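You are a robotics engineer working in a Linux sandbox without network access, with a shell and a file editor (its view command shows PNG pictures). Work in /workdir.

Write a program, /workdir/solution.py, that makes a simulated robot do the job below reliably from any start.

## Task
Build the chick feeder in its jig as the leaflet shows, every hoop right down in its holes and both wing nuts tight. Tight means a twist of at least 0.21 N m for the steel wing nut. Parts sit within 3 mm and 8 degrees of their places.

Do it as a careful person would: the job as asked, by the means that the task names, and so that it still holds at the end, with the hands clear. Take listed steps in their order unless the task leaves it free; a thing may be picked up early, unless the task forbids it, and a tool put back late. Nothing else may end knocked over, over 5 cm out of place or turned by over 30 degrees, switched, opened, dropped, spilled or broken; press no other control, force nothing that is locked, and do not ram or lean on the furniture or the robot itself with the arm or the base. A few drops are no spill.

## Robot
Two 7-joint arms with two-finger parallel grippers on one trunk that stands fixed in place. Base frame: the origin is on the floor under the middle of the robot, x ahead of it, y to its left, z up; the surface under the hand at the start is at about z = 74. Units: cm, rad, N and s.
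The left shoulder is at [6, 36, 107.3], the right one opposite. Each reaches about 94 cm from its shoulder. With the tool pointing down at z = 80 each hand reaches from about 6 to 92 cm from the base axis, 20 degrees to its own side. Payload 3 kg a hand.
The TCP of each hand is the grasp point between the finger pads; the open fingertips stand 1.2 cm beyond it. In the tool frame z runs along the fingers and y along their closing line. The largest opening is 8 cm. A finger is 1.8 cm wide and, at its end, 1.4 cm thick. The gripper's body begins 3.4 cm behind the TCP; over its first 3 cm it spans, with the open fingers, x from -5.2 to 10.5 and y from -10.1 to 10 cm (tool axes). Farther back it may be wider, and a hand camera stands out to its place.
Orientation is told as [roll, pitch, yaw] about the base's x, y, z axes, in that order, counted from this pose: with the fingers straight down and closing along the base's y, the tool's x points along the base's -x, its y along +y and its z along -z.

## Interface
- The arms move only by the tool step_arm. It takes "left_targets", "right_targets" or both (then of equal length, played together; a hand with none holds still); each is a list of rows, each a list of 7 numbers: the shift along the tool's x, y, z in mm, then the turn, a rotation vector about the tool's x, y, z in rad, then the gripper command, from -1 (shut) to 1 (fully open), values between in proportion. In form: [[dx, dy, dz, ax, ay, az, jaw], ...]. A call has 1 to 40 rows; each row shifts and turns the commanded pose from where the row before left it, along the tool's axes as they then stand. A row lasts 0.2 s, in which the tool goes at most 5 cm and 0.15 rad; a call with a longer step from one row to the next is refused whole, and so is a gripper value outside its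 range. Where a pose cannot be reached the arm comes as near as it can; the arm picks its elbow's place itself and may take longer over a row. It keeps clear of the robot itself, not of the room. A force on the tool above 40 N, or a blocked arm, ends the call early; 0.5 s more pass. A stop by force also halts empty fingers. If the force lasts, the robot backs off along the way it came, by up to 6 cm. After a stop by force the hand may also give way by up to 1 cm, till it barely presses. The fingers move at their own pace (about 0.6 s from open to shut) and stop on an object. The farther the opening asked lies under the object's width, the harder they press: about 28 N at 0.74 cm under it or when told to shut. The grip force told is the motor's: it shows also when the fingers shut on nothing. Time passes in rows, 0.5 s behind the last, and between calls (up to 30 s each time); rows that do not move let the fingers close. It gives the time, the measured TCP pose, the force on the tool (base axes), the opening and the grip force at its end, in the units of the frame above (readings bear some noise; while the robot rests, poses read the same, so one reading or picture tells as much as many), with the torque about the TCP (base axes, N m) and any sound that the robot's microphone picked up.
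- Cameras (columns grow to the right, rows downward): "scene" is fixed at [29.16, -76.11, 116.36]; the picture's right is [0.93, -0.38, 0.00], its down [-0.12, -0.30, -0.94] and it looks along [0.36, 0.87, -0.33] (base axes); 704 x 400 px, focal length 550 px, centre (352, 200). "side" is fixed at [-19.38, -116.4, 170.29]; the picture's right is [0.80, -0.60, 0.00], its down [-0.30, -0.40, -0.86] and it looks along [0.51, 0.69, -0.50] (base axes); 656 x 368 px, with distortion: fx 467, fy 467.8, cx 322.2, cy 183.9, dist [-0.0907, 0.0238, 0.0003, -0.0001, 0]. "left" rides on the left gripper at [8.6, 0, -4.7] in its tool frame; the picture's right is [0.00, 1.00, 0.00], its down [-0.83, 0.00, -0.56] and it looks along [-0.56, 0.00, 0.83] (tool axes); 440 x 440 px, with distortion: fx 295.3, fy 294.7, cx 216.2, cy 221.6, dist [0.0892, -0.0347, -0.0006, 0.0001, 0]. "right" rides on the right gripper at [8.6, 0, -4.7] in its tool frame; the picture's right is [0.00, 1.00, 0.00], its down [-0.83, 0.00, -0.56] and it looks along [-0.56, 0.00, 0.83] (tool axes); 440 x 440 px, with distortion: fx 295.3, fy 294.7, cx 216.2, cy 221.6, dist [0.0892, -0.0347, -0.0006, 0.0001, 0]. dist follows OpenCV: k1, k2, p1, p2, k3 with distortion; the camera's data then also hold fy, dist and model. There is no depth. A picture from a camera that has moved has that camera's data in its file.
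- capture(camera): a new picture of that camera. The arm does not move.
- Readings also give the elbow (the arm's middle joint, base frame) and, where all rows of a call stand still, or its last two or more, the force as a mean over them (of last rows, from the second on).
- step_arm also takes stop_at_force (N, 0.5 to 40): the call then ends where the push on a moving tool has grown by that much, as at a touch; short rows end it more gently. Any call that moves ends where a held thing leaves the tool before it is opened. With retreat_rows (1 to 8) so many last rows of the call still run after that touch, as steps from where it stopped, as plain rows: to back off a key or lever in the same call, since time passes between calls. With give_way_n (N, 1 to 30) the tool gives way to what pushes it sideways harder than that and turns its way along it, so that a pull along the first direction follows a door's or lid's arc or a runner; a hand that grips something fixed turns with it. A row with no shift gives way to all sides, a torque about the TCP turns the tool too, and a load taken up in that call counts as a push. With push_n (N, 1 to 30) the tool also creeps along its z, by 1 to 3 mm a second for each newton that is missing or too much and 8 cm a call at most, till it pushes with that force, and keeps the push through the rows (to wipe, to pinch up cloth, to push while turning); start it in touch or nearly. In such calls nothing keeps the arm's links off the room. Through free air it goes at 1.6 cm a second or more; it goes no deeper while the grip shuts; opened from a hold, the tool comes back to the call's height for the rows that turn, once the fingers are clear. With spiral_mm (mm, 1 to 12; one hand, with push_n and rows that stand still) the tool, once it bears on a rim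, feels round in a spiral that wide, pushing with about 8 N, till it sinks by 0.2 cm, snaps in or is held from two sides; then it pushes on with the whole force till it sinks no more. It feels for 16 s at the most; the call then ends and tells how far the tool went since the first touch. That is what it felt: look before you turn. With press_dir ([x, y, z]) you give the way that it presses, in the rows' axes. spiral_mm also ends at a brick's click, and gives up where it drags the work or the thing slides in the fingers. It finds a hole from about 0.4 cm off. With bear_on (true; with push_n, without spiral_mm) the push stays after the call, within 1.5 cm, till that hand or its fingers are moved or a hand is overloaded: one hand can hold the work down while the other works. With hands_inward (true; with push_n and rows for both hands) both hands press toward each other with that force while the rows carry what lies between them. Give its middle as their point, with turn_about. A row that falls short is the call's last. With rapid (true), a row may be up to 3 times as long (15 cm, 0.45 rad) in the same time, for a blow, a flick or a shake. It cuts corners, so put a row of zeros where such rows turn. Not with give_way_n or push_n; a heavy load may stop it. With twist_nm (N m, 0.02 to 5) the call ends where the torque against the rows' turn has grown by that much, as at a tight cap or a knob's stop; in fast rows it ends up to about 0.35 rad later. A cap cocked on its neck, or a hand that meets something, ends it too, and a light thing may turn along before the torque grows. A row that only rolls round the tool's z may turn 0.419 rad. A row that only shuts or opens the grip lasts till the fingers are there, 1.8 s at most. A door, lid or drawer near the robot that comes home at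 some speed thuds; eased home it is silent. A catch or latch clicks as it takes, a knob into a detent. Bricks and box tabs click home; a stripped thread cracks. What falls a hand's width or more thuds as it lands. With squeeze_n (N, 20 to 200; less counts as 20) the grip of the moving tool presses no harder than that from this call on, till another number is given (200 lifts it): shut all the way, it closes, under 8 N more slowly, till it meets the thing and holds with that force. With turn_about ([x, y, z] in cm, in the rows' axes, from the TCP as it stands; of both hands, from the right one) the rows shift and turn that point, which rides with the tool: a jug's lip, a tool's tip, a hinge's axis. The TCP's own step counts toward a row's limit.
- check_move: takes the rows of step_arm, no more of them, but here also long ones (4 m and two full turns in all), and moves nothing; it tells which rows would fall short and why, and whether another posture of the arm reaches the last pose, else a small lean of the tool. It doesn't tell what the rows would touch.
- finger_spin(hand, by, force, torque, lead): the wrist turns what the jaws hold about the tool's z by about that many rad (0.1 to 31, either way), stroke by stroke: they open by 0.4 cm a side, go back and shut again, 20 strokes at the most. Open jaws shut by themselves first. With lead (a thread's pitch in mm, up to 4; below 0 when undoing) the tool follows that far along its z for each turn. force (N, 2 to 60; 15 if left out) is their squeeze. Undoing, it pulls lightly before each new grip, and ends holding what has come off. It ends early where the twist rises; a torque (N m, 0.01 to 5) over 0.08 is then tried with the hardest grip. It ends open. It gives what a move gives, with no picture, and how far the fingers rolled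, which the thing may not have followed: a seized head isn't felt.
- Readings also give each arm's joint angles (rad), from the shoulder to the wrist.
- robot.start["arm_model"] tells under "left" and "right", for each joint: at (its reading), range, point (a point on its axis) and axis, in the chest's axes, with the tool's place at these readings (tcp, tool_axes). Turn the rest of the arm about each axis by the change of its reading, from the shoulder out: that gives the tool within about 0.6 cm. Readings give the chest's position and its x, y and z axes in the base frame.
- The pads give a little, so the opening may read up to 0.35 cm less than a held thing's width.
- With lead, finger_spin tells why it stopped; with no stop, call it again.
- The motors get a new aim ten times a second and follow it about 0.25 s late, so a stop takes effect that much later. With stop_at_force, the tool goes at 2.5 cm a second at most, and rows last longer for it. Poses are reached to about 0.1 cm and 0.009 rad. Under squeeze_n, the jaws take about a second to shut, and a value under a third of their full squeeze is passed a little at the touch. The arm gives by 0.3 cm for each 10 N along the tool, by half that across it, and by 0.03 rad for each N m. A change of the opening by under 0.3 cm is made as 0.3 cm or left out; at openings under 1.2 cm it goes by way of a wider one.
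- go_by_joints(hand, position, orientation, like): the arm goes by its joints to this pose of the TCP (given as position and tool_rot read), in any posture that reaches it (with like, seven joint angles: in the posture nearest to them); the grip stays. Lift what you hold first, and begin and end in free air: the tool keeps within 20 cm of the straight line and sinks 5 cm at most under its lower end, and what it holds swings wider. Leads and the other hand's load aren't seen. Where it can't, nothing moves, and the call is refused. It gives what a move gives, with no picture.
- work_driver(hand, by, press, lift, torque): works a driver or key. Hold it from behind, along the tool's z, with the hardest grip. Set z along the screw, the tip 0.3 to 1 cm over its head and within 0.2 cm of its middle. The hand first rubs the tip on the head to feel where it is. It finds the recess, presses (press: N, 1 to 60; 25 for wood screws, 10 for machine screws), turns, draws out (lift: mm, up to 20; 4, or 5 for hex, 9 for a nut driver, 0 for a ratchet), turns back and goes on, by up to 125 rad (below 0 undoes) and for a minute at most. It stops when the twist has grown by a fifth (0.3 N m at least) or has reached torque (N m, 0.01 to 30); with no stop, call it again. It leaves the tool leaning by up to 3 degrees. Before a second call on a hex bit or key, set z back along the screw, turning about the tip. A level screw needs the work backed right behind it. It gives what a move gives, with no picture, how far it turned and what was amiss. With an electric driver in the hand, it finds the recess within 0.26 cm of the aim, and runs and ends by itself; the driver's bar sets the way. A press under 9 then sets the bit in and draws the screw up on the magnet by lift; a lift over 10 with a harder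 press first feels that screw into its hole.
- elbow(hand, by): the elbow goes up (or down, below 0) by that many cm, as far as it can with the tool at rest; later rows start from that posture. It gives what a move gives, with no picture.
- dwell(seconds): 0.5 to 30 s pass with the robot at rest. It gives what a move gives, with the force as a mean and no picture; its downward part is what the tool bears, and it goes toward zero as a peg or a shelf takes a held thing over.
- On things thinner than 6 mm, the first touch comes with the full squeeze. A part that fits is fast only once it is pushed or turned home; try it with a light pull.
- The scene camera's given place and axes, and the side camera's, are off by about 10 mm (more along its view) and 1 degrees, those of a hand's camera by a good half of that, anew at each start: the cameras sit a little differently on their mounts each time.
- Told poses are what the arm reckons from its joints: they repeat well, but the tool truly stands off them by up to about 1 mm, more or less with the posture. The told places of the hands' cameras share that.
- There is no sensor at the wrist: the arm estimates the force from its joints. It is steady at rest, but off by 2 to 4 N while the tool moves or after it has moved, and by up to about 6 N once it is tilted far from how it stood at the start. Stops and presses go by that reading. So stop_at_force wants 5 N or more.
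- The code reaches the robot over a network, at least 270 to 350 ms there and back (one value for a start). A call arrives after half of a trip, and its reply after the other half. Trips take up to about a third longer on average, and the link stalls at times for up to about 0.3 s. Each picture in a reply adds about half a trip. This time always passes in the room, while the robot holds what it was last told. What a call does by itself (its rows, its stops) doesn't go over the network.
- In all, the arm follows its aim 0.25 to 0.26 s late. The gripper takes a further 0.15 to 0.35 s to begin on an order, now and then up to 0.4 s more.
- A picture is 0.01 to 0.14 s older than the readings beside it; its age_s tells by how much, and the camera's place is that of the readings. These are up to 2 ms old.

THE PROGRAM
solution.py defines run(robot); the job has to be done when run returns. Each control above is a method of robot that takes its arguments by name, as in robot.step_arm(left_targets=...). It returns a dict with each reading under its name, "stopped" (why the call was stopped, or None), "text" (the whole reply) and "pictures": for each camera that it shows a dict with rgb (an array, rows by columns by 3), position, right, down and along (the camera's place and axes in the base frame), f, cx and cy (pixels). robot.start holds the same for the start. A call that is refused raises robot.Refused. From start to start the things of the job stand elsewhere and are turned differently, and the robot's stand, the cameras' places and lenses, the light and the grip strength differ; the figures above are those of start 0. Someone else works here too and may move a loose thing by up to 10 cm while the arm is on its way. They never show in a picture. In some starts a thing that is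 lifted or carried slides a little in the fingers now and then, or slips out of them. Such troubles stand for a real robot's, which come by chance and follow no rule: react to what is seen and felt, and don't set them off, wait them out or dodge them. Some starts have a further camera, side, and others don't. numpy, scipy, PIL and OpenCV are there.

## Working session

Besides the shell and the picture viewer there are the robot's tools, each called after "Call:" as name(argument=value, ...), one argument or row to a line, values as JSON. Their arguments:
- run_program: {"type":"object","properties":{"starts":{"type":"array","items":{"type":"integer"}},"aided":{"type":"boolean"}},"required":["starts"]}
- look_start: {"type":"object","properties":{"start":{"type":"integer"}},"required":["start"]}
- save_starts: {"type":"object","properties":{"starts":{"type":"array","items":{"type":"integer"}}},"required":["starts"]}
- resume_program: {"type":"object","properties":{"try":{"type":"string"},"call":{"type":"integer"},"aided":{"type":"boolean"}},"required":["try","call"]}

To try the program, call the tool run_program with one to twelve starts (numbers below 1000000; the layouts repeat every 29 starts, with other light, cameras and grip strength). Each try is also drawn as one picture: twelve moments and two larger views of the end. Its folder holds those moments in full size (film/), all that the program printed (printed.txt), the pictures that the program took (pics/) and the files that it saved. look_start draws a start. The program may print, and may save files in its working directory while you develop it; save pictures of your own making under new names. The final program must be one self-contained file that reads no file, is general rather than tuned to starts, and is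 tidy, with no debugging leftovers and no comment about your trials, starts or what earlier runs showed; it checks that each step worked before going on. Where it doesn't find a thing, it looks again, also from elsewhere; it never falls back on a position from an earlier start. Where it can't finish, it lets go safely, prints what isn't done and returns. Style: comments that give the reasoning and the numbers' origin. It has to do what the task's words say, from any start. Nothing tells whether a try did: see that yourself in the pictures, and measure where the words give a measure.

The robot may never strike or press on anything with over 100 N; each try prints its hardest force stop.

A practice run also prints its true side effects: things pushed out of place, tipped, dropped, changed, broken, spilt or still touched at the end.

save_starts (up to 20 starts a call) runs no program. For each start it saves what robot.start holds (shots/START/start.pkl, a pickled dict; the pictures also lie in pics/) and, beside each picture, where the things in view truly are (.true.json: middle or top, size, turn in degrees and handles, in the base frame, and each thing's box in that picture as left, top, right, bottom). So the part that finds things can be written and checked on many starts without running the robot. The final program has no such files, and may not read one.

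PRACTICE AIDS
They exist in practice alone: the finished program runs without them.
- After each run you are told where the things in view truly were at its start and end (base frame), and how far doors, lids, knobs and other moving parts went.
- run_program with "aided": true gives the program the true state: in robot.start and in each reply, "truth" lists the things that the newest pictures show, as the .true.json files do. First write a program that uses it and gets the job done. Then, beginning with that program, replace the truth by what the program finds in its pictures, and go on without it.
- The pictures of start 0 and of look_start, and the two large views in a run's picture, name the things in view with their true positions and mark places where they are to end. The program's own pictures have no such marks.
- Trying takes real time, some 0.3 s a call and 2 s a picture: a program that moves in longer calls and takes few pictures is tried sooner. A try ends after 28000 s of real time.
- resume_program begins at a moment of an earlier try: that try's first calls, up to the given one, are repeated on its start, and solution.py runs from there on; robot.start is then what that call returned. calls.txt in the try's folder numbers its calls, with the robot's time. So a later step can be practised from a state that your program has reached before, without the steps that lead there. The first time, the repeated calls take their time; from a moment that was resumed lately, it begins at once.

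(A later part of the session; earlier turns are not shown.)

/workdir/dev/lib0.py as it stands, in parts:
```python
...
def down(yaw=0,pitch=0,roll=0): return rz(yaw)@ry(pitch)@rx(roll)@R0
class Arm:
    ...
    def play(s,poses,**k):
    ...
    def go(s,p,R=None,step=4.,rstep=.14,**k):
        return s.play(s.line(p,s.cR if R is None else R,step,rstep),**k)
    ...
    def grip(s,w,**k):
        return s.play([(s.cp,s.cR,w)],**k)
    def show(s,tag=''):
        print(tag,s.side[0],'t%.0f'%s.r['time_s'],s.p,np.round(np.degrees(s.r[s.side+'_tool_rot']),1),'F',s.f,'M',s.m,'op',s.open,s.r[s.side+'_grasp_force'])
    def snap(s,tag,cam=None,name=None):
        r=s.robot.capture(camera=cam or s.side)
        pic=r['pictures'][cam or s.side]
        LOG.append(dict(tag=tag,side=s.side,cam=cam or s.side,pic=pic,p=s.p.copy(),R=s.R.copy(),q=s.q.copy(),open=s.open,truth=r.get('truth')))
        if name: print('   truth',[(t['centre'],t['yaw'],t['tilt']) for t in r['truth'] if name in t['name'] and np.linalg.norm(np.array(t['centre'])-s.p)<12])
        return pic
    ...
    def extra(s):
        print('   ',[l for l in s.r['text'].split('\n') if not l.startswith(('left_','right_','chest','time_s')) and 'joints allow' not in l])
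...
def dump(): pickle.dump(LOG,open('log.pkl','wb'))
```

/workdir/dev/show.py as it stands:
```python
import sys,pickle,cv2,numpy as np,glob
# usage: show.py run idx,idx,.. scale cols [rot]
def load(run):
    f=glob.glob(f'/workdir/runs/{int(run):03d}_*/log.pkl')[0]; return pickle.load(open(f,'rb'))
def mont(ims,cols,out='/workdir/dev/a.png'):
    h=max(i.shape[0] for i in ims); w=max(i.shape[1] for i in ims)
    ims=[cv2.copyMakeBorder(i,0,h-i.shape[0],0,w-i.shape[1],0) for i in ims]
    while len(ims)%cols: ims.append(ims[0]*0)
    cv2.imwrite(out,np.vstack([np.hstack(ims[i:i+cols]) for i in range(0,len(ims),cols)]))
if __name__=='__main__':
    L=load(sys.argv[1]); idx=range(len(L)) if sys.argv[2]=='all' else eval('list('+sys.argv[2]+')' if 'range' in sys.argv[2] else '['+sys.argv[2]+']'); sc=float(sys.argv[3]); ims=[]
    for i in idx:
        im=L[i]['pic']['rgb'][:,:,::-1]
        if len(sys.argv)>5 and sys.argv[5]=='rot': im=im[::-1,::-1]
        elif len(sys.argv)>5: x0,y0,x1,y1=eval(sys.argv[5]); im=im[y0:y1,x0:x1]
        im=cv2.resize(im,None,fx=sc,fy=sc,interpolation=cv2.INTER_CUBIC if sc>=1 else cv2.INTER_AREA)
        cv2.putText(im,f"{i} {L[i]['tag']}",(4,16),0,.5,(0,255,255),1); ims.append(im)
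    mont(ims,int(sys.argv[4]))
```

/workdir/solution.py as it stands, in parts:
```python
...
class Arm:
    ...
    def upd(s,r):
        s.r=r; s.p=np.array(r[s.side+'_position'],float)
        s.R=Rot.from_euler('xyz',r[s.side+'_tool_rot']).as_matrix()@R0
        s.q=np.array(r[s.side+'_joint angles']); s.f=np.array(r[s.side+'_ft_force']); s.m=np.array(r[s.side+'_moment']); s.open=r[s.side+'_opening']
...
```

```bash
cd /workdir && head -8 runs/008*/printed.txt| cut -c1-220; python3 dev/show.py 8 0,1,2,3,4,5,7,10,13,14 1.5 5 110,230,330,400
```

```text
{'name': 'steel wing nut', 'centre': [71.9, -15.5, 75.0], 'size': [3.1, 1.4, 2.0], 'yaw': -129.0, 'tilt': 0, 'foot_top_z': [74.0, 76.0]}
   truth [([68.3, -7.5, 74.7], -33.0, 90), ([71.9, -15.5, 75.0], -129.0, 0)]
gripped r t22 [ 71.88 -15.41  76.36] [ 0.1 -0.1 51.2] F [1.4 1.9 0.6] M [-0.19  0.17  0.07] op 0.29 23.0
   truth [([68.3, -7.5, 74.7], -33.0, 90), ([71.9, -15.4, 75.0], -129.0, 1)]
   truth [([71.9, -15.4, 84.6], -129.0, 1)]
over r t30 [ 59.02 -18.48  80.  ] [-0.1  0.2 90.2] F [ 1.9  2.  -0.3] M [-0.25  0.29  0.37] op 0.29 22.7
   truth [([59.0, -18.5, 78.6], -90.0, 0)]
touch r t38 [ 59.   -18.45  78.64] [-0.1  0.1 90.2] F [0.2 2.1 2.8] M [-0.39  0.25  0.08] op 0.29 23.2
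```

View /workdir/dev/a.png

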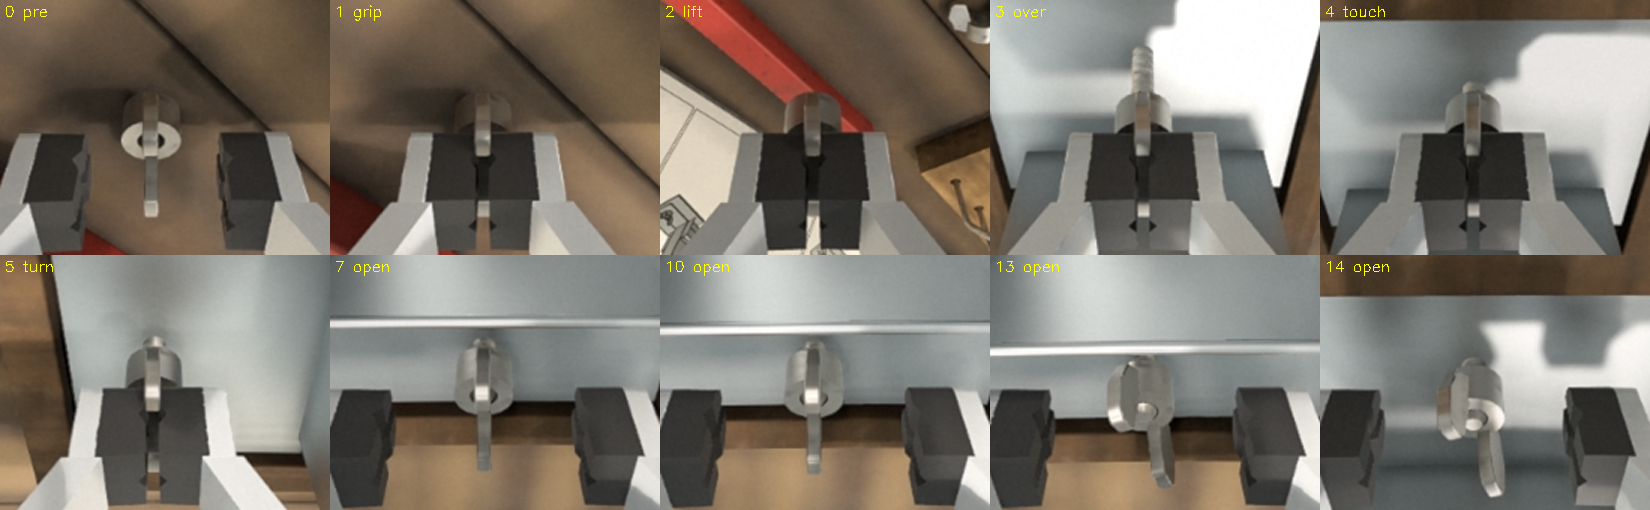

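```bash
cd /workdir && tail -3 runs/008*/calls.txt; cat > dev/e5.py <<'E'
def run(robot):
    A=Arm(robot,'right')
    st=np.array([59.0,-18.44,0]); Z=np.array([0,0,1.])
    def nut():
        r=robot.capture(camera='right'); t=min([t for t in r['truth'] if 'nut' in t['name']],key=lambda t:np.linalg.norm(np.array(t['centre'])-A.p)); return t
    t=nut(); z=t['centre'][2]+1.45
    A.go(st+Z*z,down(112)); A.grip(0); A.show('g')
    yaw=112
    for k in range(22):
        p0=A.cp.copy()
        r=A.play([(p0-Z*.05*a/180,down(yaw-a)) for a in range(5,181,5)],twist_nm=.5); A.show('turned')
        t=nut(); print('   ',t['centre'],t['yaw'])
        if r['stopped']: break
        A.grip(4.2); A.play([(A.cp,down(yaw-180+a)) for a in range(20,181,20)]); A.grip(0)
    A.grip(4.2); A.show('open'); t=nut(); print('   ',t['centre'],t['yaw'])
    y=(t['yaw']+20)%180+60-20 if False else (t['yaw']-30)%180+30
    y0=np.degrees(A.r['right_tool_rot'][2]); A.play([(A.cp,down(a)) for a in np.linspace(y0,y,14)[1:]]); A.show('ready'); A.grip(0); A.show('g')
    for k in range(25):
        y-=3; A.go(A.cp,down(y)); A.show('tw'); A.extra(); t=nut(); print('   ',t['centre'],t['yaw'])
    A.grip(4.2); A.show('open'); A.snap('end',name='nut')
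    dump()
E
cat dev/lib0.py dev/e5.py > solution.py
```

```text
47 79.4 s step_arm
48 80.9 s step_arm
49 81.3 s capture
```

Call:
resume_program(
  try="008_start2",
  call=49,
  aided=true,
)

```text
start 2: the program ran to its end; ended at 280 s after 106 calls; force stops 0; side effects: none; picture: runs/009_start2/film.png
truly, at the start (base frame, cm): trough partition middle [58.3, 29.9, 77.2], turned -89.0 degrees; trough partition middle [58.3, 25.9, 77.2], turned -89.0 degrees; wire hoop middle [73.5, 24.0, 77.5], turned -95.0 degrees; wire hoop middle [73.3, 20.7, 77.5], turned -95.0 degrees; wire hoop middle [73.0, 17.5, 77.5], turned -95.0 degrees; wire hoop middle [72.7, 14.3, 77.5], turned -95.0 degrees; wire hoop middle [72.5, 11.1, 77.5], turned -95.0 degrees; wire hoop middle [72.2, 8.1, 77.5], turned -95.0 degrees; wire hoop middle [72.0, 4.8, 77.5], turned -95.0 degrees; wire hoop middle [71.7, 1.7, 77.5], turned -95.0 degrees; fork bracket middle [38.2, -25.6, 80.2], turned 153.0 degrees; fork bracket middle [44.3, -12.5, 80.2], turned 135.0 degrees; red spinner bar middle [77.6, -15.9, 74.8], turned 89.0 degrees; steel wing nut middle [68.3, -7.5, 74.7], turned -33.0 degrees; steel wing nut middle [71.9, -15.5, 75.0], turned -129.0 degrees; feeder trough middle [59.0, -2.0, 77.3], turned -90.0 degrees
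truly, at the end (base frame, cm): trough partition middle [58.3, 29.9, 77.2], turned -89.0 degrees; trough partition middle [58.3, 25.9, 77.2], turned -89.0 degrees; wire hoop middle [73.5, 24.0, 77.5], turned -95.0 degrees; wire hoop middle [73.3, 20.7, 77.5], turned -95.0 degrees; wire hoop middle [73.0, 17.5, 77.5], turned -95.0 degrees; wire hoop middle [72.7, 14.3, 77.5], turned -95.0 degrees; wire hoop middle [72.5, 11.1, 77.5], turned -95.0 degrees; wire hoop middle [72.2, 8.1, 77.5], turned -95.0 degrees; wire hoop middle [72.0, 4.8, 77.5], turned -95.0 degrees; wire hoop middle [71.7, 1.7, 77.5], turned -95.0 degrees; fork bracket middle [38.2, -25.6, 80.2], turned 153.0 degrees; fork bracket middle [44.3, -12.5, 80.2], turned 135.0 degrees; red spinner bar middle [77.6, -15.9, 74.8], turned 89.0 degrees; steel wing nut middle [68.3, -7.5, 74.7], turned -33.0 degrees; steel wing nut middle [59.0, -18.7, 76.7], turned -90.0 degrees; feeder trough middle [59.0, -2.1, 77.3], turned -90.0 degrees

    []
    [58.9, -18.5, 76.7] -90.0
tw r t254 [ 58.97 -18.49  78.51] [-0.1 -0.1 57.5] F [ 2.7  0.1 -0.7] M [-0.12  0.45  0.78] op 1.33 23.1
    []
    [58.9, -18.5, 76.7] -90.0
tw r t255 [ 58.97 -18.46  78.51] [-0.1 -0.1 55. ] F [ 3.   0.3 -1.5] M [-0.05  0.41  0.87] op 1.44 22.7
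    []
    [58.9, -18.5, 76.7] -90.0
tw r t257 [ 58.97 -18.48  78.5 ] [ 0.  0. 52.] F [ 3.  -0.3 -1. ] M [0.06 0.37 0.88] op 1.58 23.2
    []
    [58.9, -18.5, 76.7] -90.0
tw r t259 [ 58.98 -18.45  78.5 ] [ 0.   0.1 49.1] F [ 0.3  0.5 -1. ] M [-0.15  0.33  0.8 ] op 1.74 22.7
    []
    [58.9, -18.5, 76.7] -90.0
tw r t260 [ 58.98 -18.5   78.5 ] [ 0.2  0.1 46.3] F [ 2.7 -0.1 -0.4] M [-0.15  0.49  1.3 ] op 1.9 22.9
    []
    [58.9, -18.5, 76.7] -90.0
tw r t262 [ 58.98 -18.45  78.5 ] [ 0.2  0.3 43.8] F [0.6 0.3 1.8] M [-0.14  0.5   1.35] op 2.06 23.4
    []
    [58.9, -18.5, 76.7] -90.0
tw r t264 [ 58.9  -17.65  78.73] [ 0.1 -0.3 39.4] F [-5.8 16.1 12.3] M [0.09 0.41 0.04] op 0.59 22.6
    []
    [59.0, -18.7, 76.7] -90.0
STOP right stopped in row 1 (right hand): the held thing left the tool; the commanded pose is now the measured one
tw r t266 [ 59.12 -18.48  78.9 ] [ 0.1 -0.1 37.8] F [ 3.   2.2 -0.2] M [-0.36  0.5   0.33] op 0.0 17.2
    ['stopped in row 1 (right hand): the held thing left the tool; the commanded pose is now the measured one']
    [59.0, -18.7, 76.7] -90.0
tw r t267 [ 59.1  -18.45  78.9 ] [ 0.1 -0.1 33.1] F [ 2.3  2.2 -0.7] M [-0.4   0.41  0.01] op 0.0 16.9
    []
    [59.0, -18.7, 76.7] -90.0
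tw r t269 [ 59.11 -18.45  78.9 ] [ 0.1 -0.1 30. ] F [ 2.6  1.7 -0.8] M [-0.32  0.31  0.1 ] op 0.0 16.7
    []
    [59.0, -18.7, 76.7] -90.0
tw r t271 [ 59.12 -18.49  78.9 ] [ 0.1 -0.1 26.8] F [ 2.2  1.4 -1.6] M [-0.12  0.28 -0.08] op 0.0 16.7
    []
    [59.0, -18.7, 76.7] -90.0
tw r t272 [ 59.11 -18.45  78.9 ] [ 0.1 -0.1 23.9] F [ 3.4  2.7 -1.8] M [-0.46  0.52 -0.03] op 0.0 17.4
    []
    [59.0, -18.7, 76.7] -90.0
tw r t274 [ 59.12 -18.47  78.9 ] [ 0.1 -0.1 20.9] F [ 2.8  3.1 -1.3] M [-0.43  0.37  0.13] op 0.0 16.5
    []
    [59.0, -18.7, 76.7] -90.0
tw r t276 [ 59.14 -18.52  78.9 ] [ 0.1 -0.1 17.9] F [ 2.9  2.4 -1.2] M [-0.4   0.51  0.09] op 0.0 16.6
    []
    [59.0, -18.7, 76.7] -90.0
tw r t277 [ 59.13 -18.48  78.9 ] [ 0.2 -0.1 14.9] F [ 1.9  1.6 -0.6] M [-0.23  0.32 -0.03] op 0.0 16.5
    []
    [59.0, -18.7, 76.7] -90.0
open r t280 [ 59.14 -18.5   78.9 ] [ 0.2 -0.1 14.9] F [ 2.   1.6 -0.6] M [-0.23  0.34 -0.05] op 4.21 0.0
   truth [([59.0, -18.7, 76.7], -90.0, 0)]
```

```bash
cd /workdir && grep -v '^    \[\]' runs/009*/printed.txt| cut -c1-150 | paste - - | sed 's/ r t/ t/' | cut -c1-190 | head -32
```

```text
g t85 [ 58.97 -18.39  78.51] [  0.3   0.  111.9] F [ 3.1  2.  -0.2] M [-0.23  0.46  0.02] op 0.29 22.8	turned r t93 [ 59.06 -18.52  78.46] [ -0.2   0.1 -68.1] F [ 1.7 -2.2 -1.1] M [-0.09  0.
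    [59.0, -18.5, 77.1] -68.0	turned t108 [ 59.04 -18.48  78.48] [  0.    0.1 -68.3] F [ 1.4 -0.3  0.4] M [-0.08  0.25  0.05] op 0.29 23.0
    [59.0, -18.5, 77.0] 112.0	turned t124 [ 59.02 -18.45  78.46] [  0.    0.1 -68.1] F [ 1.1 -0.9 -0.1] M [-0.29  0.33  0.  ] op 0.29 23.1
    [59.0, -18.5, 77.0] -68.0	turned t142 [ 59.   -18.49  78.43] [  0.1   0.2 -68. ] F [1.4 0.6 0.2] M [-0.19  0.25  0.06] op 0.29 23.3
    [59.0, -18.5, 76.9] 112.0	turned t158 [ 59.04 -18.47  78.48] [  0.    0.1 -68.2] F [ 0.7 -2.1  1.6] M [-0.11  0.44  0.06] op 0.26 22.8
    [59.0, -18.5, 76.9] -68.0	turned t174 [ 58.98 -18.54  78.45] [  0.    0.  -68.1] F [ 2.8 -1.  -0.2] M [-0.3   0.56  0.03] op 0.26 22.5
    [58.9, -18.5, 76.8] 112.0	turned t189 [ 59.02 -18.49  78.45] [  0.    0.  -68.1] F [ 2.6 -2.2 -1. ] M [-0.15  0.48  0.02] op 0.26 23.1
    [59.0, -18.5, 76.8] -68.0	turned t204 [ 59.01 -18.53  78.45] [  0.   0. -68.] F [ 2.8 -2.4  0.1] M [0.   0.49 0.16] op 0.26 23.4
    [59.0, -18.5, 76.7] 112.0	turned t219 [ 59.01 -18.49  78.45] [  0.1   0.  -67.8] F [ 2.   1.9 -0.3] M [-0.28  0.3   0.14] op 0.26 22.5
    [59.0, -18.5, 76.7] -67.0	STOP right stopped in row 7 (right hand): the torque grew by the amount asked; the commanded pose is now the measured one
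turned t228 [ 59.   -18.45  78.52] [ 0.1  0.1 85. ] F [ 3.5  2.9 -0.8] M [-0.46  0.36  0.4 ] op 0.35 22.8	    [59.0, -18.5, 76.7] -90.0
open t230 [ 58.99 -18.47  78.51] [ 0.1  0.1 84.4] F [ 3.7  2.3 -0.9] M [-0.44  0.42 -0.02] op 4.16 0.0	    [59.0, -18.5, 76.7] -90.0
ready t234 [ 58.99 -18.48  78.51] [ 0.1  0.1 89.3] F [ 3.2  2.5 -0.7] M [-0.3   0.39  0.15] op 4.16 0.0	g r t236 [ 58.99 -18.49  78.51] [ 0.1  0.1 89.5] F [ 3.2  2.2 -0.7] M [-0.3   0.39  0.
tw t237 [ 58.99 -18.48  78.51] [ 0.1  0.1 87.3] F [ 2.9  1.9 -0.8] M [-0.24  0.44  0.62] op 0.29 23.2	    [58.9, -18.5, 76.7] -90.0
tw t239 [ 58.98 -18.48  78.51] [ 0.1  0.1 84.3] F [ 2.   1.2 -0.5] M [0.05 0.43 0.48] op 0.35 23.3	    [58.9, -18.5, 76.7] -90.0
tw t241 [ 58.98 -18.47  78.51] [ 0.1  0.1 81.2] F [ 1.9  0.4 -0.5] M [-0.02  0.37  0.47] op 0.46 23.0	    [58.9, -18.5, 76.7] -90.0
tw t242 [ 58.98 -18.47  78.51] [ 0.1  0.1 78.3] F [ 1.4  0.5 -1.3] M [0.05 0.31 0.55] op 0.56 23.4	    [58.9, -18.5, 76.7] -90.0
tw t244 [ 58.97 -18.46  78.51] [ 0.1  0.1 75.4] F [ 1.   0.2 -1.5] M [-0.06  0.27  0.55] op 0.66 23.4	    [58.9, -18.5, 76.7] -90.0
tw t246 [ 58.98 -18.48  78.51] [ 0.2  0.1 72.4] F [ 1.3  0.3 -0.9] M [-0.08  0.33  0.57] op 0.75 22.9	    [58.9, -18.5, 76.7] -90.0
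tw t247 [ 58.98 -18.46  78.51] [ 0.2  0.1 69.4] F [-0.7  0.7  0.7] M [-0.19  0.49  0.57] op 0.85 23.0	    [58.9, -18.5, 76.7] -90.0
tw t249 [ 58.98 -18.46  78.51] [ 0.2  0.1 66.6] F [ 1.8  0.5 -1.3] M [0.   0.31 0.65] op 0.96 22.9	    [58.9, -18.5, 76.7] -90.0
tw t250 [ 58.97 -18.49  78.51] [-0.1 -0.1 63.5] F [ 2.6 -0.7 -0.7] M [0.16 0.5  0.66] op 1.09 23.0	    [58.9, -18.5, 76.7] -90.0
tw t252 [ 58.97 -18.46  78.51] [-0.2 -0.1 60.8] F [ 3.   0.3 -0.3] M [-0.03  0.38  0.76] op 1.18 23.2	    [58.9, -18.5, 76.7] -90.0
tw t254 [ 58.97 -18.49  78.51] [-0.1 -0.1 57.5] F [ 2.7  0.1 -0.7] M [-0.12  0.45  0.78] op 1.33 23.1	    [58.9, -18.5, 76.7] -90.0
tw t255 [ 58.97 -18.46  78.51] [-0.1 -0.1 55. ] F [ 3.   0.3 -1.5] M [-0.05  0.41  0.87] op 1.44 22.7	    [58.9, -18.5, 76.7] -90.0
tw t257 [ 58.97 -18.48  78.5 ] [ 0.  0. 52.] F [ 3.  -0.3 -1. ] M [0.06 0.37 0.88] op 1.58 23.2	    [58.9, -18.5, 76.7] -90.0
tw t259 [ 58.98 -18.45  78.5 ] [ 0.   0.1 49.1] F [ 0.3  0.5 -1. ] M [-0.15  0.33  0.8 ] op 1.74 22.7	    [58.9, -18.5, 76.7] -90.0
tw t260 [ 58.98 -18.5   78.5 ] [ 0.2  0.1 46.3] F [ 2.7 -0.1 -0.4] M [-0.15  0.49  1.3 ] op 1.9 22.9	    [58.9, -18.5, 76.7] -90.0
tw t262 [ 58.98 -18.45  78.5 ] [ 0.2  0.3 43.8] F [0.6 0.3 1.8] M [-0.14  0.5   1.35] op 2.06 23.4	    [58.9, -18.5, 76.7] -90.0
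tw t264 [ 58.9  -17.65  78.73] [ 0.1 -0.3 39.4] F [-5.8 16.1 12.3] M [0.09 0.41 0.04] op 0.59 22.6	    [59.0, -18.7, 76.7] -90.0
STOP right stopped in row 1 (right hand): the held thing left the tool; the commanded pose is now the measured one	tw t266 [ 59.12 -18.48  78.9 ] [ 0.1 -0.1 37.8] F [ 3.   2.2 -0.2] M [-0.36
    ['stopped in row 1 (right hand): the held thing left the tool; the commanded pose is now the measured one']	    [59.0, -18.7, 76.7] -90.0
```

```bash
cd /workdir
mkdir -p src && cat > src/10_base.py <<'E'
"""Builds the chick feeder in its jig, in the leaflet's order: two partitions,
eight hoops, two fork brackets, two wing nuts, the spinner bar.

Everything is found with the hand cameras, which are first calibrated on the
trough's hole pattern.  Lengths are in cm and angles in degrees unless noted.
The parts' sizes were measured in rectified close-ups; the hand's come from the
robot's description and from pictures of it.
"""
import itertools

import cv2
import numpy as np
from scipy.ndimage import map_coordinates
from scipy.optimize import least_squares, minimize
from scipy.spatial import cKDTree
from scipy.spatial.transform import Rotation

X, Y, Z = np.eye(3)
TOOL_DOWN = np.diag([-1.0, 1.0, -1.0])   # the tool's axes at roll = pitch = yaw = 0
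CAMERA_AT = np.array([8.6, 0.0, -4.7])   # the hand camera, in the tool frame
CAMERA_ALONG = np.array([-0.5635, 0.0, 0.8261])
SHOULDER = {"left": np.array([6.0, 36.0, 107.3]), "right": np.array([6.0, -36.0, 107.3])}
FINGERTIP = 1.2                          # beyond the TCP


class Trouble(Exception):
    """A step did not work and cannot be mended."""


# ------------------------------------------------------------------ geometry

def turn(axis, degrees):
    return Rotation.from_rotvec(np.radians(degrees) * np.asarray(axis, float)).as_matrix()


def down(yaw=0.0, pitch=0.0, roll=0.0):
    """Tool axes for fingers down.  A positive pitch lifts the camera's side."""
    return turn(Z, yaw) @ turn(Y, pitch) @ turn(X, roll) @ TOOL_DOWN


def heading(degrees):
    return turn(Z, degrees) @ X


def bearing(v):
    return float(np.degrees(np.arctan2(v[1], v[0])))


def wrap(degrees, period=360.0):
    return (degrees + period / 2) % period - period / 2


def norm(v):
    return np.linalg.norm(v, axis=-1)


def at_height(p, z):
    return np.array([p[0], p[1], z], float)


def angle_between(a, b):
    return np.degrees(Rotation.from_matrix(a.T @ b).magnitude())


class Pose:
    """A rigid frame: origin p and axes R (as columns)."""

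    def __init__(self, p, R=np.eye(3)):
        self.p, self.R = np.array(p, float), np.array(R, float)

    def __call__(self, points):
        return np.asarray(points, float) @ self.R.T + self.p

    def __matmul__(self, other):
        return Pose(self(other.p), self.R @ other.R)

    def inv(self):
        return Pose(-self.R.T @ self.p, self.R.T)

    def shifted(self, d):
        return Pose(self.p + d, self.R)

    def turned(self, axis, degrees, about):
        R = turn(axis, degrees)
        return Pose(about + R @ (self.p - about), R @ self.R)

    def nudged(self, v):
        """Shifted by v[:3] and turned by the rotation vector v[3:] (rad), in its own axes."""
        return self @ Pose(v[:3], Rotation.from_rotvec(v[3:6]).as_matrix())

    @property
    def yaw(self):
        return bearing(self.R[:, 0])


def flat(p, yaw):
    return Pose(p, turn(Z, yaw))


E
cat > src/20_view.py <<'E'
# ------------------------------------------------------------------ pictures

class View:
    """One picture of a hand camera, with that camera's calibrated place."""

    def __init__(self, picture, mount, opening):
        self.rgb = np.asarray(picture["rgb"])
        self.opening = opening
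        u, _, vt = np.linalg.svd(np.column_stack([picture[k] for k in ("right", "down", "along")]))
        self.told = Pose(picture["position"], u @ vt)
        self.K = np.array([[picture["f"], 0, picture["cx"]],
                           [0, picture.get("fy", picture["f"]), picture["cy"]], [0, 0, 1.0]])
        self.dist = np.array(picture.get("dist", np.zeros(5)), float)
        self.cam = self.told.nudged(mount)
        # Logarithms make contrasts the same in light and shade; the 12 keeps
        # the grain of the darkest parts down.
        self.logs = np.log(self.rgb.astype(np.float32) + 12)
        self.bright = self.logs.mean(2)

    def project(self, points):
        q = (np.asarray(points, float) - self.cam.p) @ self.cam.R
        depth = np.maximum(q[..., 2], 1e-3)
        x, y = np.clip(q[..., 0] / depth, -1.3, 1.3), np.clip(q[..., 1] / depth, -1.3, 1.3)
        r2, (k1, k2, p1, p2, k3) = x * x + y * y, self.dist
        gain = 1 + r2 * (k1 + r2 * (k2 + r2 * k3))
        u = x * gain + 2 * p1 * x * y + p2 * (r2 + 2 * x * x)
        v = y * gain + p1 * (r2 + 2 * y * y) + 2 * p2 * x * y
        return np.stack([self.K[0, 0] * u + self.K[0, 2], self.K[1, 1] * v + self.K[1, 2]], -1)

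    def on_level(self, pixels, z):
        """Where the pixels' rays meet the height z."""
        pixels = np.asarray(pixels, float)
        xy = cv2.undistortPoints(pixels.reshape(-1, 1, 2), self.K, self.dist).reshape(-1, 2)
        rays = np.c_[xy, np.ones(len(xy))] @ self.cam.R.T
        points = self.cam.p + rays * ((z - self.cam.p[2]) / np.minimum(rays[:, 2], -1e-3))[:, None]
        return points.reshape(pixels.shape[:-1] + (3,))

    def shows(self, pixels, border=4):
        """True for pixels in the picture and not behind the hand's own fingers."""
        u, v = pixels[..., 0], pixels[..., 1]
        rows, columns = self.bright.shape
        inside = (u > border) & (u < columns - border) & (v > border) & (v < rows - border)
        # The fingers fill the rows from 305 down.  Their inner edges lie 26 px
        # from the middle column per cm of half opening; 14 px covers the mount's error.
        between = np.abs(u - self.K[0, 2]) < 13 * self.opening - 14
        return inside & ((v < 305) | between)

    def sample(self, image, points):
        uv = self.project(points).astype(np.float32)
        return cv2.remap(image, uv[..., 0], uv[..., 1], cv2.INTER_LINEAR, borderMode=cv2.BORDER_REPLICATE)


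def patch(pose, half_x, half_y, step):
    """A grid of points in a pose's xy plane, indexed [x, y]."""
    nx, ny = int(round(half_x / step)), int(round(half_y / step))
    x, y = np.meshgrid(np.arange(-nx, nx + 1) * step, np.arange(-ny, ny + 1) * step, indexing="ij")
    return pose(np.stack([x, y, 0 * x], -1))


def dark_dots(view, z, diameter):
    """Places at the height z of round spots that are darker than all around them."""
    distance = norm(view.on_level(view.K[:2, 2], z) - view.cam.p)
    sigma = float(np.clip(0.33 * diameter * view.K[0, 0] / distance, 1.0, 4.0))
    g = cv2.GaussianBlur(view.bright, (0, 0), sigma)
    xx, yy, xy = (cv2.Sobel(g, cv2.CV_32F, i, j, ksize=3) / 4 for i, j in ((2, 0), (0, 2), (1, 1)))
    # The Hessian's smaller eigenvalue is large for a dot and near zero for a line.
    strength = ((xx + yy) / 2 - np.hypot((xx - yy) / 2, xy)) * sigma ** 2
    peaks = (strength == cv2.dilate(strength, np.ones((5, 5)))) & (strength > 0.02)
    pixels = np.argwhere(peaks)[np.argsort(-strength[peaks])][:, ::-1].astype(float)
    pixels = pixels[view.shows(pixels)][:150]
    return view.on_level(pixels, z) if len(pixels) else np.zeros((0, 3))


def dot_centre(view, guess, diameter):
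    """The centroid of a dark round spot near a place, or None if there is none."""
    place = np.array(guess, float)
    for _ in range(4):
        grid = patch(Pose(place), 1.1 * diameter, 1.1 * diameter, diameter / 16)
        radius = norm(grid - place) / diameter
        level = np.exp(view.sample(view.bright, grid))
        around, core = np.median(level[(radius > 0.85) & (radius < 1.05)]), np.percentile(level[radius < 0.6], 10)
        if core > 0.8 * around:
            return None
        # Clipped, so that light that falls into part of a hole does not pull the centroid.
        weight = np.clip((0.87 * around - level) / (0.87 * around - max(core, 0.55 * around)), 0, 1) * (radius < 0.92)
        place = (grid * weight[..., None]).sum((0, 1)) / weight.sum()
    return place if norm(place - guess) < 0.7 * diameter else None


def match_pattern(dots, pattern, yaws, scales=(1.0,), reach=0.3):
    """The flat pose that lays most of a pattern's points on dots, and the pairs (point, dot)."""
    if len(dots) < 4:
        return None, []
    best = (0, None, None)
    for yaw, scale in itertools.product(yaws, scales):
        offsets = scale * pattern @ turn(Z, yaw).T
        votes = (dots[:, None] - offsets[None]).reshape(-1, 3)
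        counts = cKDTree(votes).query_ball_point(votes, reach, return_length=True)
        if counts.max() > best[0]:
            best = (counts.max(), flat(votes[counts.argmax()], yaw), scale)
    _, pose, scale = best
    places = pose(scale * pattern)
    for _ in range(3):
        gap, index = cKDTree(dots).query(places)
        near = gap < 1.3 * reach
        if near.sum() < 4:
            return None, []
        # An affine map takes up the scale and skew of a camera that is not yet calibrated.
        design = np.c_[pattern[:, :2], np.ones(len(pattern))]
        affine = np.linalg.lstsq(design[near], dots[index[near]], rcond=None)[0]
        if np.ptp(pattern[near, :2], axis=0).min() > 1:
            places, pose = design @ affine, flat(affine[2], bearing(affine[0]))
    return pose, [(i, dots[index[i]]) for i in np.flatnonzero(near)]


E
cat > src/30_hand.py <<'E'
# ------------------------------------------------------------------ the arms

class Hand:
    """One arm.  Rows continue from the commanded pose, so that is tracked as `aim`."""

    def __init__(self, robot, side):
        self.robot, self.side = robot, side
        self.sign = 1 if side == "left" else -1
        self.mount = np.zeros(6)         # the camera's true place in its told frame
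        self.trough = None               # as this arm reckons; the arms differ by up to 1 mm
        self.read(robot.start)
        self.aim, self.jaw = self.pose, 8.0

    def read(self, reply):
        self.reply = reply
        rotation = Rotation.from_euler("xyz", reply[self.side + "_tool_rot"]).as_matrix()
        self.pose = Pose(reply[self.side + "_position"], rotation @ TOOL_DOWN)
        self.joints = np.array(reply[self.side + "_joint angles"])
        self.force = np.array(reply[self.side + "_ft_force"])
        self.moment = np.array(reply[self.side + "_moment"])
        self.opening = reply[self.side + "_opening"]

    def rows(self, path, start):
        rows = []
        for pose in path:
            step = start.inv() @ pose
            rows.append([*map(float, step.p * 10), *map(float, Rotation.from_matrix(step.R).as_rotvec()),
                         float(np.clip(self.jaw / 4 - 1, -1, 1))])
            start = pose
        return rows

    def follow(self, path, **options):
        """Plays a list of poses, one a row.  Returns why it was stopped, or None."""
        for first in range(0, len(path), 40):
            part = path[first:first + 40]
            self.read(self.robot.step_arm(**{self.side + "_targets": self.rows(part, self.aim)}, **options))
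            self.aim = part[-1]
            if self.reply["stopped"]:
                self.aim = self.pose
                return self.reply["stopped"]
        return None

    def line(self, goal, step=4.0, start=None, twist=8.0):
        """Poses along the straight way to a goal; a row may go 5 cm and 8.6 degrees."""
        start = start or self.aim
        spin = Rotation.from_matrix(start.R.T @ goal.R).as_rotvec()
        n = max(1, int(np.ceil(max(norm(goal.p - start.p) / step, np.degrees(norm(spin)) / twist) - 1e-6)))
        return [Pose(start.p + (goal.p - start.p) * i / n, start.R @ Rotation.from_rotvec(spin * i / n).as_matrix())
                for i in range(1, n + 1)]

    def move(self, goal, step=4.0, **options):
        return self.follow(self.line(goal, step), **options)

    def swing(self, goal, start=None):
        """Like line(), but turning about the vertical the way that the wrist's range allows."""
        start = start or self.aim
        (yaw0, lean0), (yaw1, lean1) = self.split(start), self.split(goal)
        tilt = Rotation.from_matrix(lean0.T @ lean1).as_rotvec()
        n = max(1, int(np.ceil(max(norm(goal.p - start.p) / 4, (abs(yaw1 - yaw0) + np.degrees(norm(tilt))) / 8))))
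        return [Pose(start.p + (goal.p - start.p) * t,
                     turn(Z, yaw0 + (yaw1 - yaw0) * t) @ lean0 @ Rotation.from_rotvec(tilt * t).as_matrix())
                for t in np.arange(1, n + 1) / n]

    def split(self, pose):
        """A tool's yaw, unwrapped about the middle of the wrist's range, and the lean that is left."""
        yaw = bearing(pose.R[:, 1]) - 90
        middle = self.middle_yaw(pose.p)
        return middle + wrap(yaw - middle), turn(Z, -yaw) @ pose.R

    def middle_yaw(self, p):
        # The last joint's range is centred 45 degrees off the arm's own bearing.
        return bearing(p - SHOULDER[self.side]) - 45 * self.sign

    def grip(self, opening):
        self.jaw = opening
        return self.follow([self.aim])

    def settle(self, goal):
        """Arrives within about 0.5 mm.  The arm ignores steps under 1 mm, so it comes in by 2 mm steps from above."""
        for _ in range(3):
            above = goal.shifted(0.4 * Z)
            stopped = self.follow(self.line(above, 1.0) + [above, goal.shifted(0.2 * Z), goal])
            if stopped or (norm(self.pose.p - goal.p) < 0.06 and angle_between(self.pose.R, goal.R) < 0.35):
                return stopped
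            self.aim = self.pose
        return None

    def look(self):
        picture = self.robot.capture(camera=self.side)["pictures"][self.side]
        return View(picture, self.mount, self.opening)


def viewpoint(target, distance, yaw=0.0, pitch=0.0):
    """The tool pose from which the hand camera looks at a target."""
    R = down(yaw, pitch)
    return Pose(target - R @ (CAMERA_ALONG * distance + CAMERA_AT), R)


E
cat > src/40_trough.py <<'E'
# ---------------------------------------------------------------- the trough
# Its frame: origin in the middle at the rim's height, x along it to the robot's left.

RIM = 5.4                                # above the bench
HOLE_PITCH, HOLE_SPAN, HOLE_DIAMETER = 2.8, 6.9, 0.45
HOLES = np.array([[(i - 3.5) * HOLE_PITCH, side * HOLE_SPAN / 2, 0] for i in range(8) for side in (-1, 1)])


def see_holes(view, trough):
    """Pairs (index, pixel) of the rim's holes that show near where a trough pose puts them."""
    found = []
    for i, place in enumerate(trough(HOLES)):
        if view.shows(view.project(place), 8):
            centre = dot_centre(view, place, HOLE_DIAMETER)
            if centre is not None:
                found.append((i, view.project(centre)))
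    return found


def search_trough(view, rim_z, yaws=np.arange(0, 180, 1.5)):
    """Looks for the hole pattern anywhere in a picture; returns a rough pose and the holes seen."""
    pose, pairs = match_pattern(dark_dots(view, rim_z, HOLE_DIAMETER), HOLES, yaws, (0.97, 1.0, 1.03))
    seen = [(i, dot_centre(view, dot, HOLE_DIAMETER)) for i, dot in pairs]
    seen = [(i, view.project(centre)) for i, centre in seen if centre is not None]
    # Without a hole at each end, the pattern could lie one pitch further on.
    if len(seen) < 12 or not {0, 7} <= {i // 2 for i, _ in seen}:
        return None, []
    return pose, seen


def calibrate(sightings, trough):
    """Fits the trough's pose and the camera's mount to holes seen from several sides."""
    def errors(v):
        holes = flat(v[:3], v[3])(HOLES)
        out = [v[4:7] / 3, v[7:] / 0.06]   # a weak pull toward the told mount
        for view, seen in sightings:
            view.cam = view.told.nudged(v[4:])
            out.append((view.project(holes[[i for i, _ in seen]]) - [uv for _, uv in seen]).ravel())
        return np.concatenate(out)

    fit = least_squares(errors, np.r_[trough.p, trough.yaw, np.zeros(6)], loss="soft_l1", f_scale=0.4, x_scale="jac")
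    return flat(fit.x[:3], fit.x[3]), fit.x[4:], np.median(np.abs(errors(fit.x)[6:]))


E
cat > dev/harness.py <<'E'


# ---- dev harness
import pickle, time
np.set_printoptions(suppress=True,precision=3,linewidth=200)
LOG=[]; TAG=['']
_look=Hand.look
def _logged(s):
    r=s.robot.capture(camera=s.side); pic=r['pictures'][s.side]
    import sys
    LOG.append(dict(tag=TAG[0] or sys._getframe(1).f_code.co_name,side=s.side,pic=pic,p=s.pose.p,R=s.pose.R,q=s.joints,open=s.opening,truth=r.get('truth'),mount=s.mount.copy(),t=s.reply['time_s'],trough=None if s.trough is None else (s.trough.p,s.trough.R)))
    s.truth=r.get('truth')
    return View(pic,s.mount,s.opening)
Hand.look=_logged
def show(s,tag=''):
    print(tag,s.side[0],'t%.0f'%s.reply['time_s'],s.pose.p,np.round(np.degrees(s.reply[s.side+'_tool_rot']),1),'F',s.force,'M',s.moment,'op',s.opening,(s.reply['stopped'] or '')[:90])
def dump(): pickle.dump(LOG,open('log.pkl','wb'))
def run(robot):
    try: main(robot)
    finally: dump()
E
cat > dev/build.sh <<'E'
#!/bin/bash
cd /workdir; if [ -n "$1" ]; then cat src/*.py dev/harness.py dev/$1.py > solution.py; else cat src/*.py > solution.py; fi
cat src/*.py > dev/sol.py; python3 -m py_compile solution.py
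E
chmod +x dev/build.sh
cat > dev/e6.py <<'E'
def main(robot):
    H={s:Hand(robot,s) for s in ('left','right')}
    def park(h): h.follow(h.swing(Pose([38,45*h.sign,104],down())))
    for side,other in (('right','left'),('left','right')):
        h=H[side]; park(H[other])
        h.move(Pose(at_height(h.aim.p,max(h.aim.p[2],100)),h.aim.R))
        TAG[0]='survey'
        for x,y,pitch in ((46,32,22),(70,32,10),(46,5,22),(68,5,8)):
            h.follow(h.swing(viewpoint(np.array([x,y*h.sign,74]),40,0,pitch))); v=h.look()
        TAG[0]='find'
        T=H[other].trough
        if T is None:
            h.follow(h.swing(viewpoint(np.array([62,-7,79.4]),32,0,15))); v=h.look()
            T,seen=search_trough(v,79.4); print(T and (T.p,T.yaw),len(seen))
        S=[]; TAG[0]='cal'
        for dy,d,yaw,pitch in ((0,20,0,15),(-2,24,-70,10),(0,23,35,0),(-2,24,80,15),(0,25,140,20),(0,27,0,0)):
            g=viewpoint(T.p+[0,0,0],d,-h.sign*yaw,pitch)
            st=h.follow(h.swing(g)); v=h.look()
            T1,seen=search_trough(v,79.4,T.yaw+np.arange(-3,3.1,1.5)); print(side,len(seen),np.round(h.pose.p-g.p,2),h.joints,st)
            if seen: S.append((v,seen))
        h.trough,h.mount,err=calibrate(S,T); print(side,h.trough.p,h.trough.yaw,h.mount,err)
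        TAG[0]='fingers'
        h.follow(h.swing(Pose([55,0,95],down())))
        for w in (0,8): h.grip(w); h.look()
E
dev/build.sh e6
```

```text
(no output)
```

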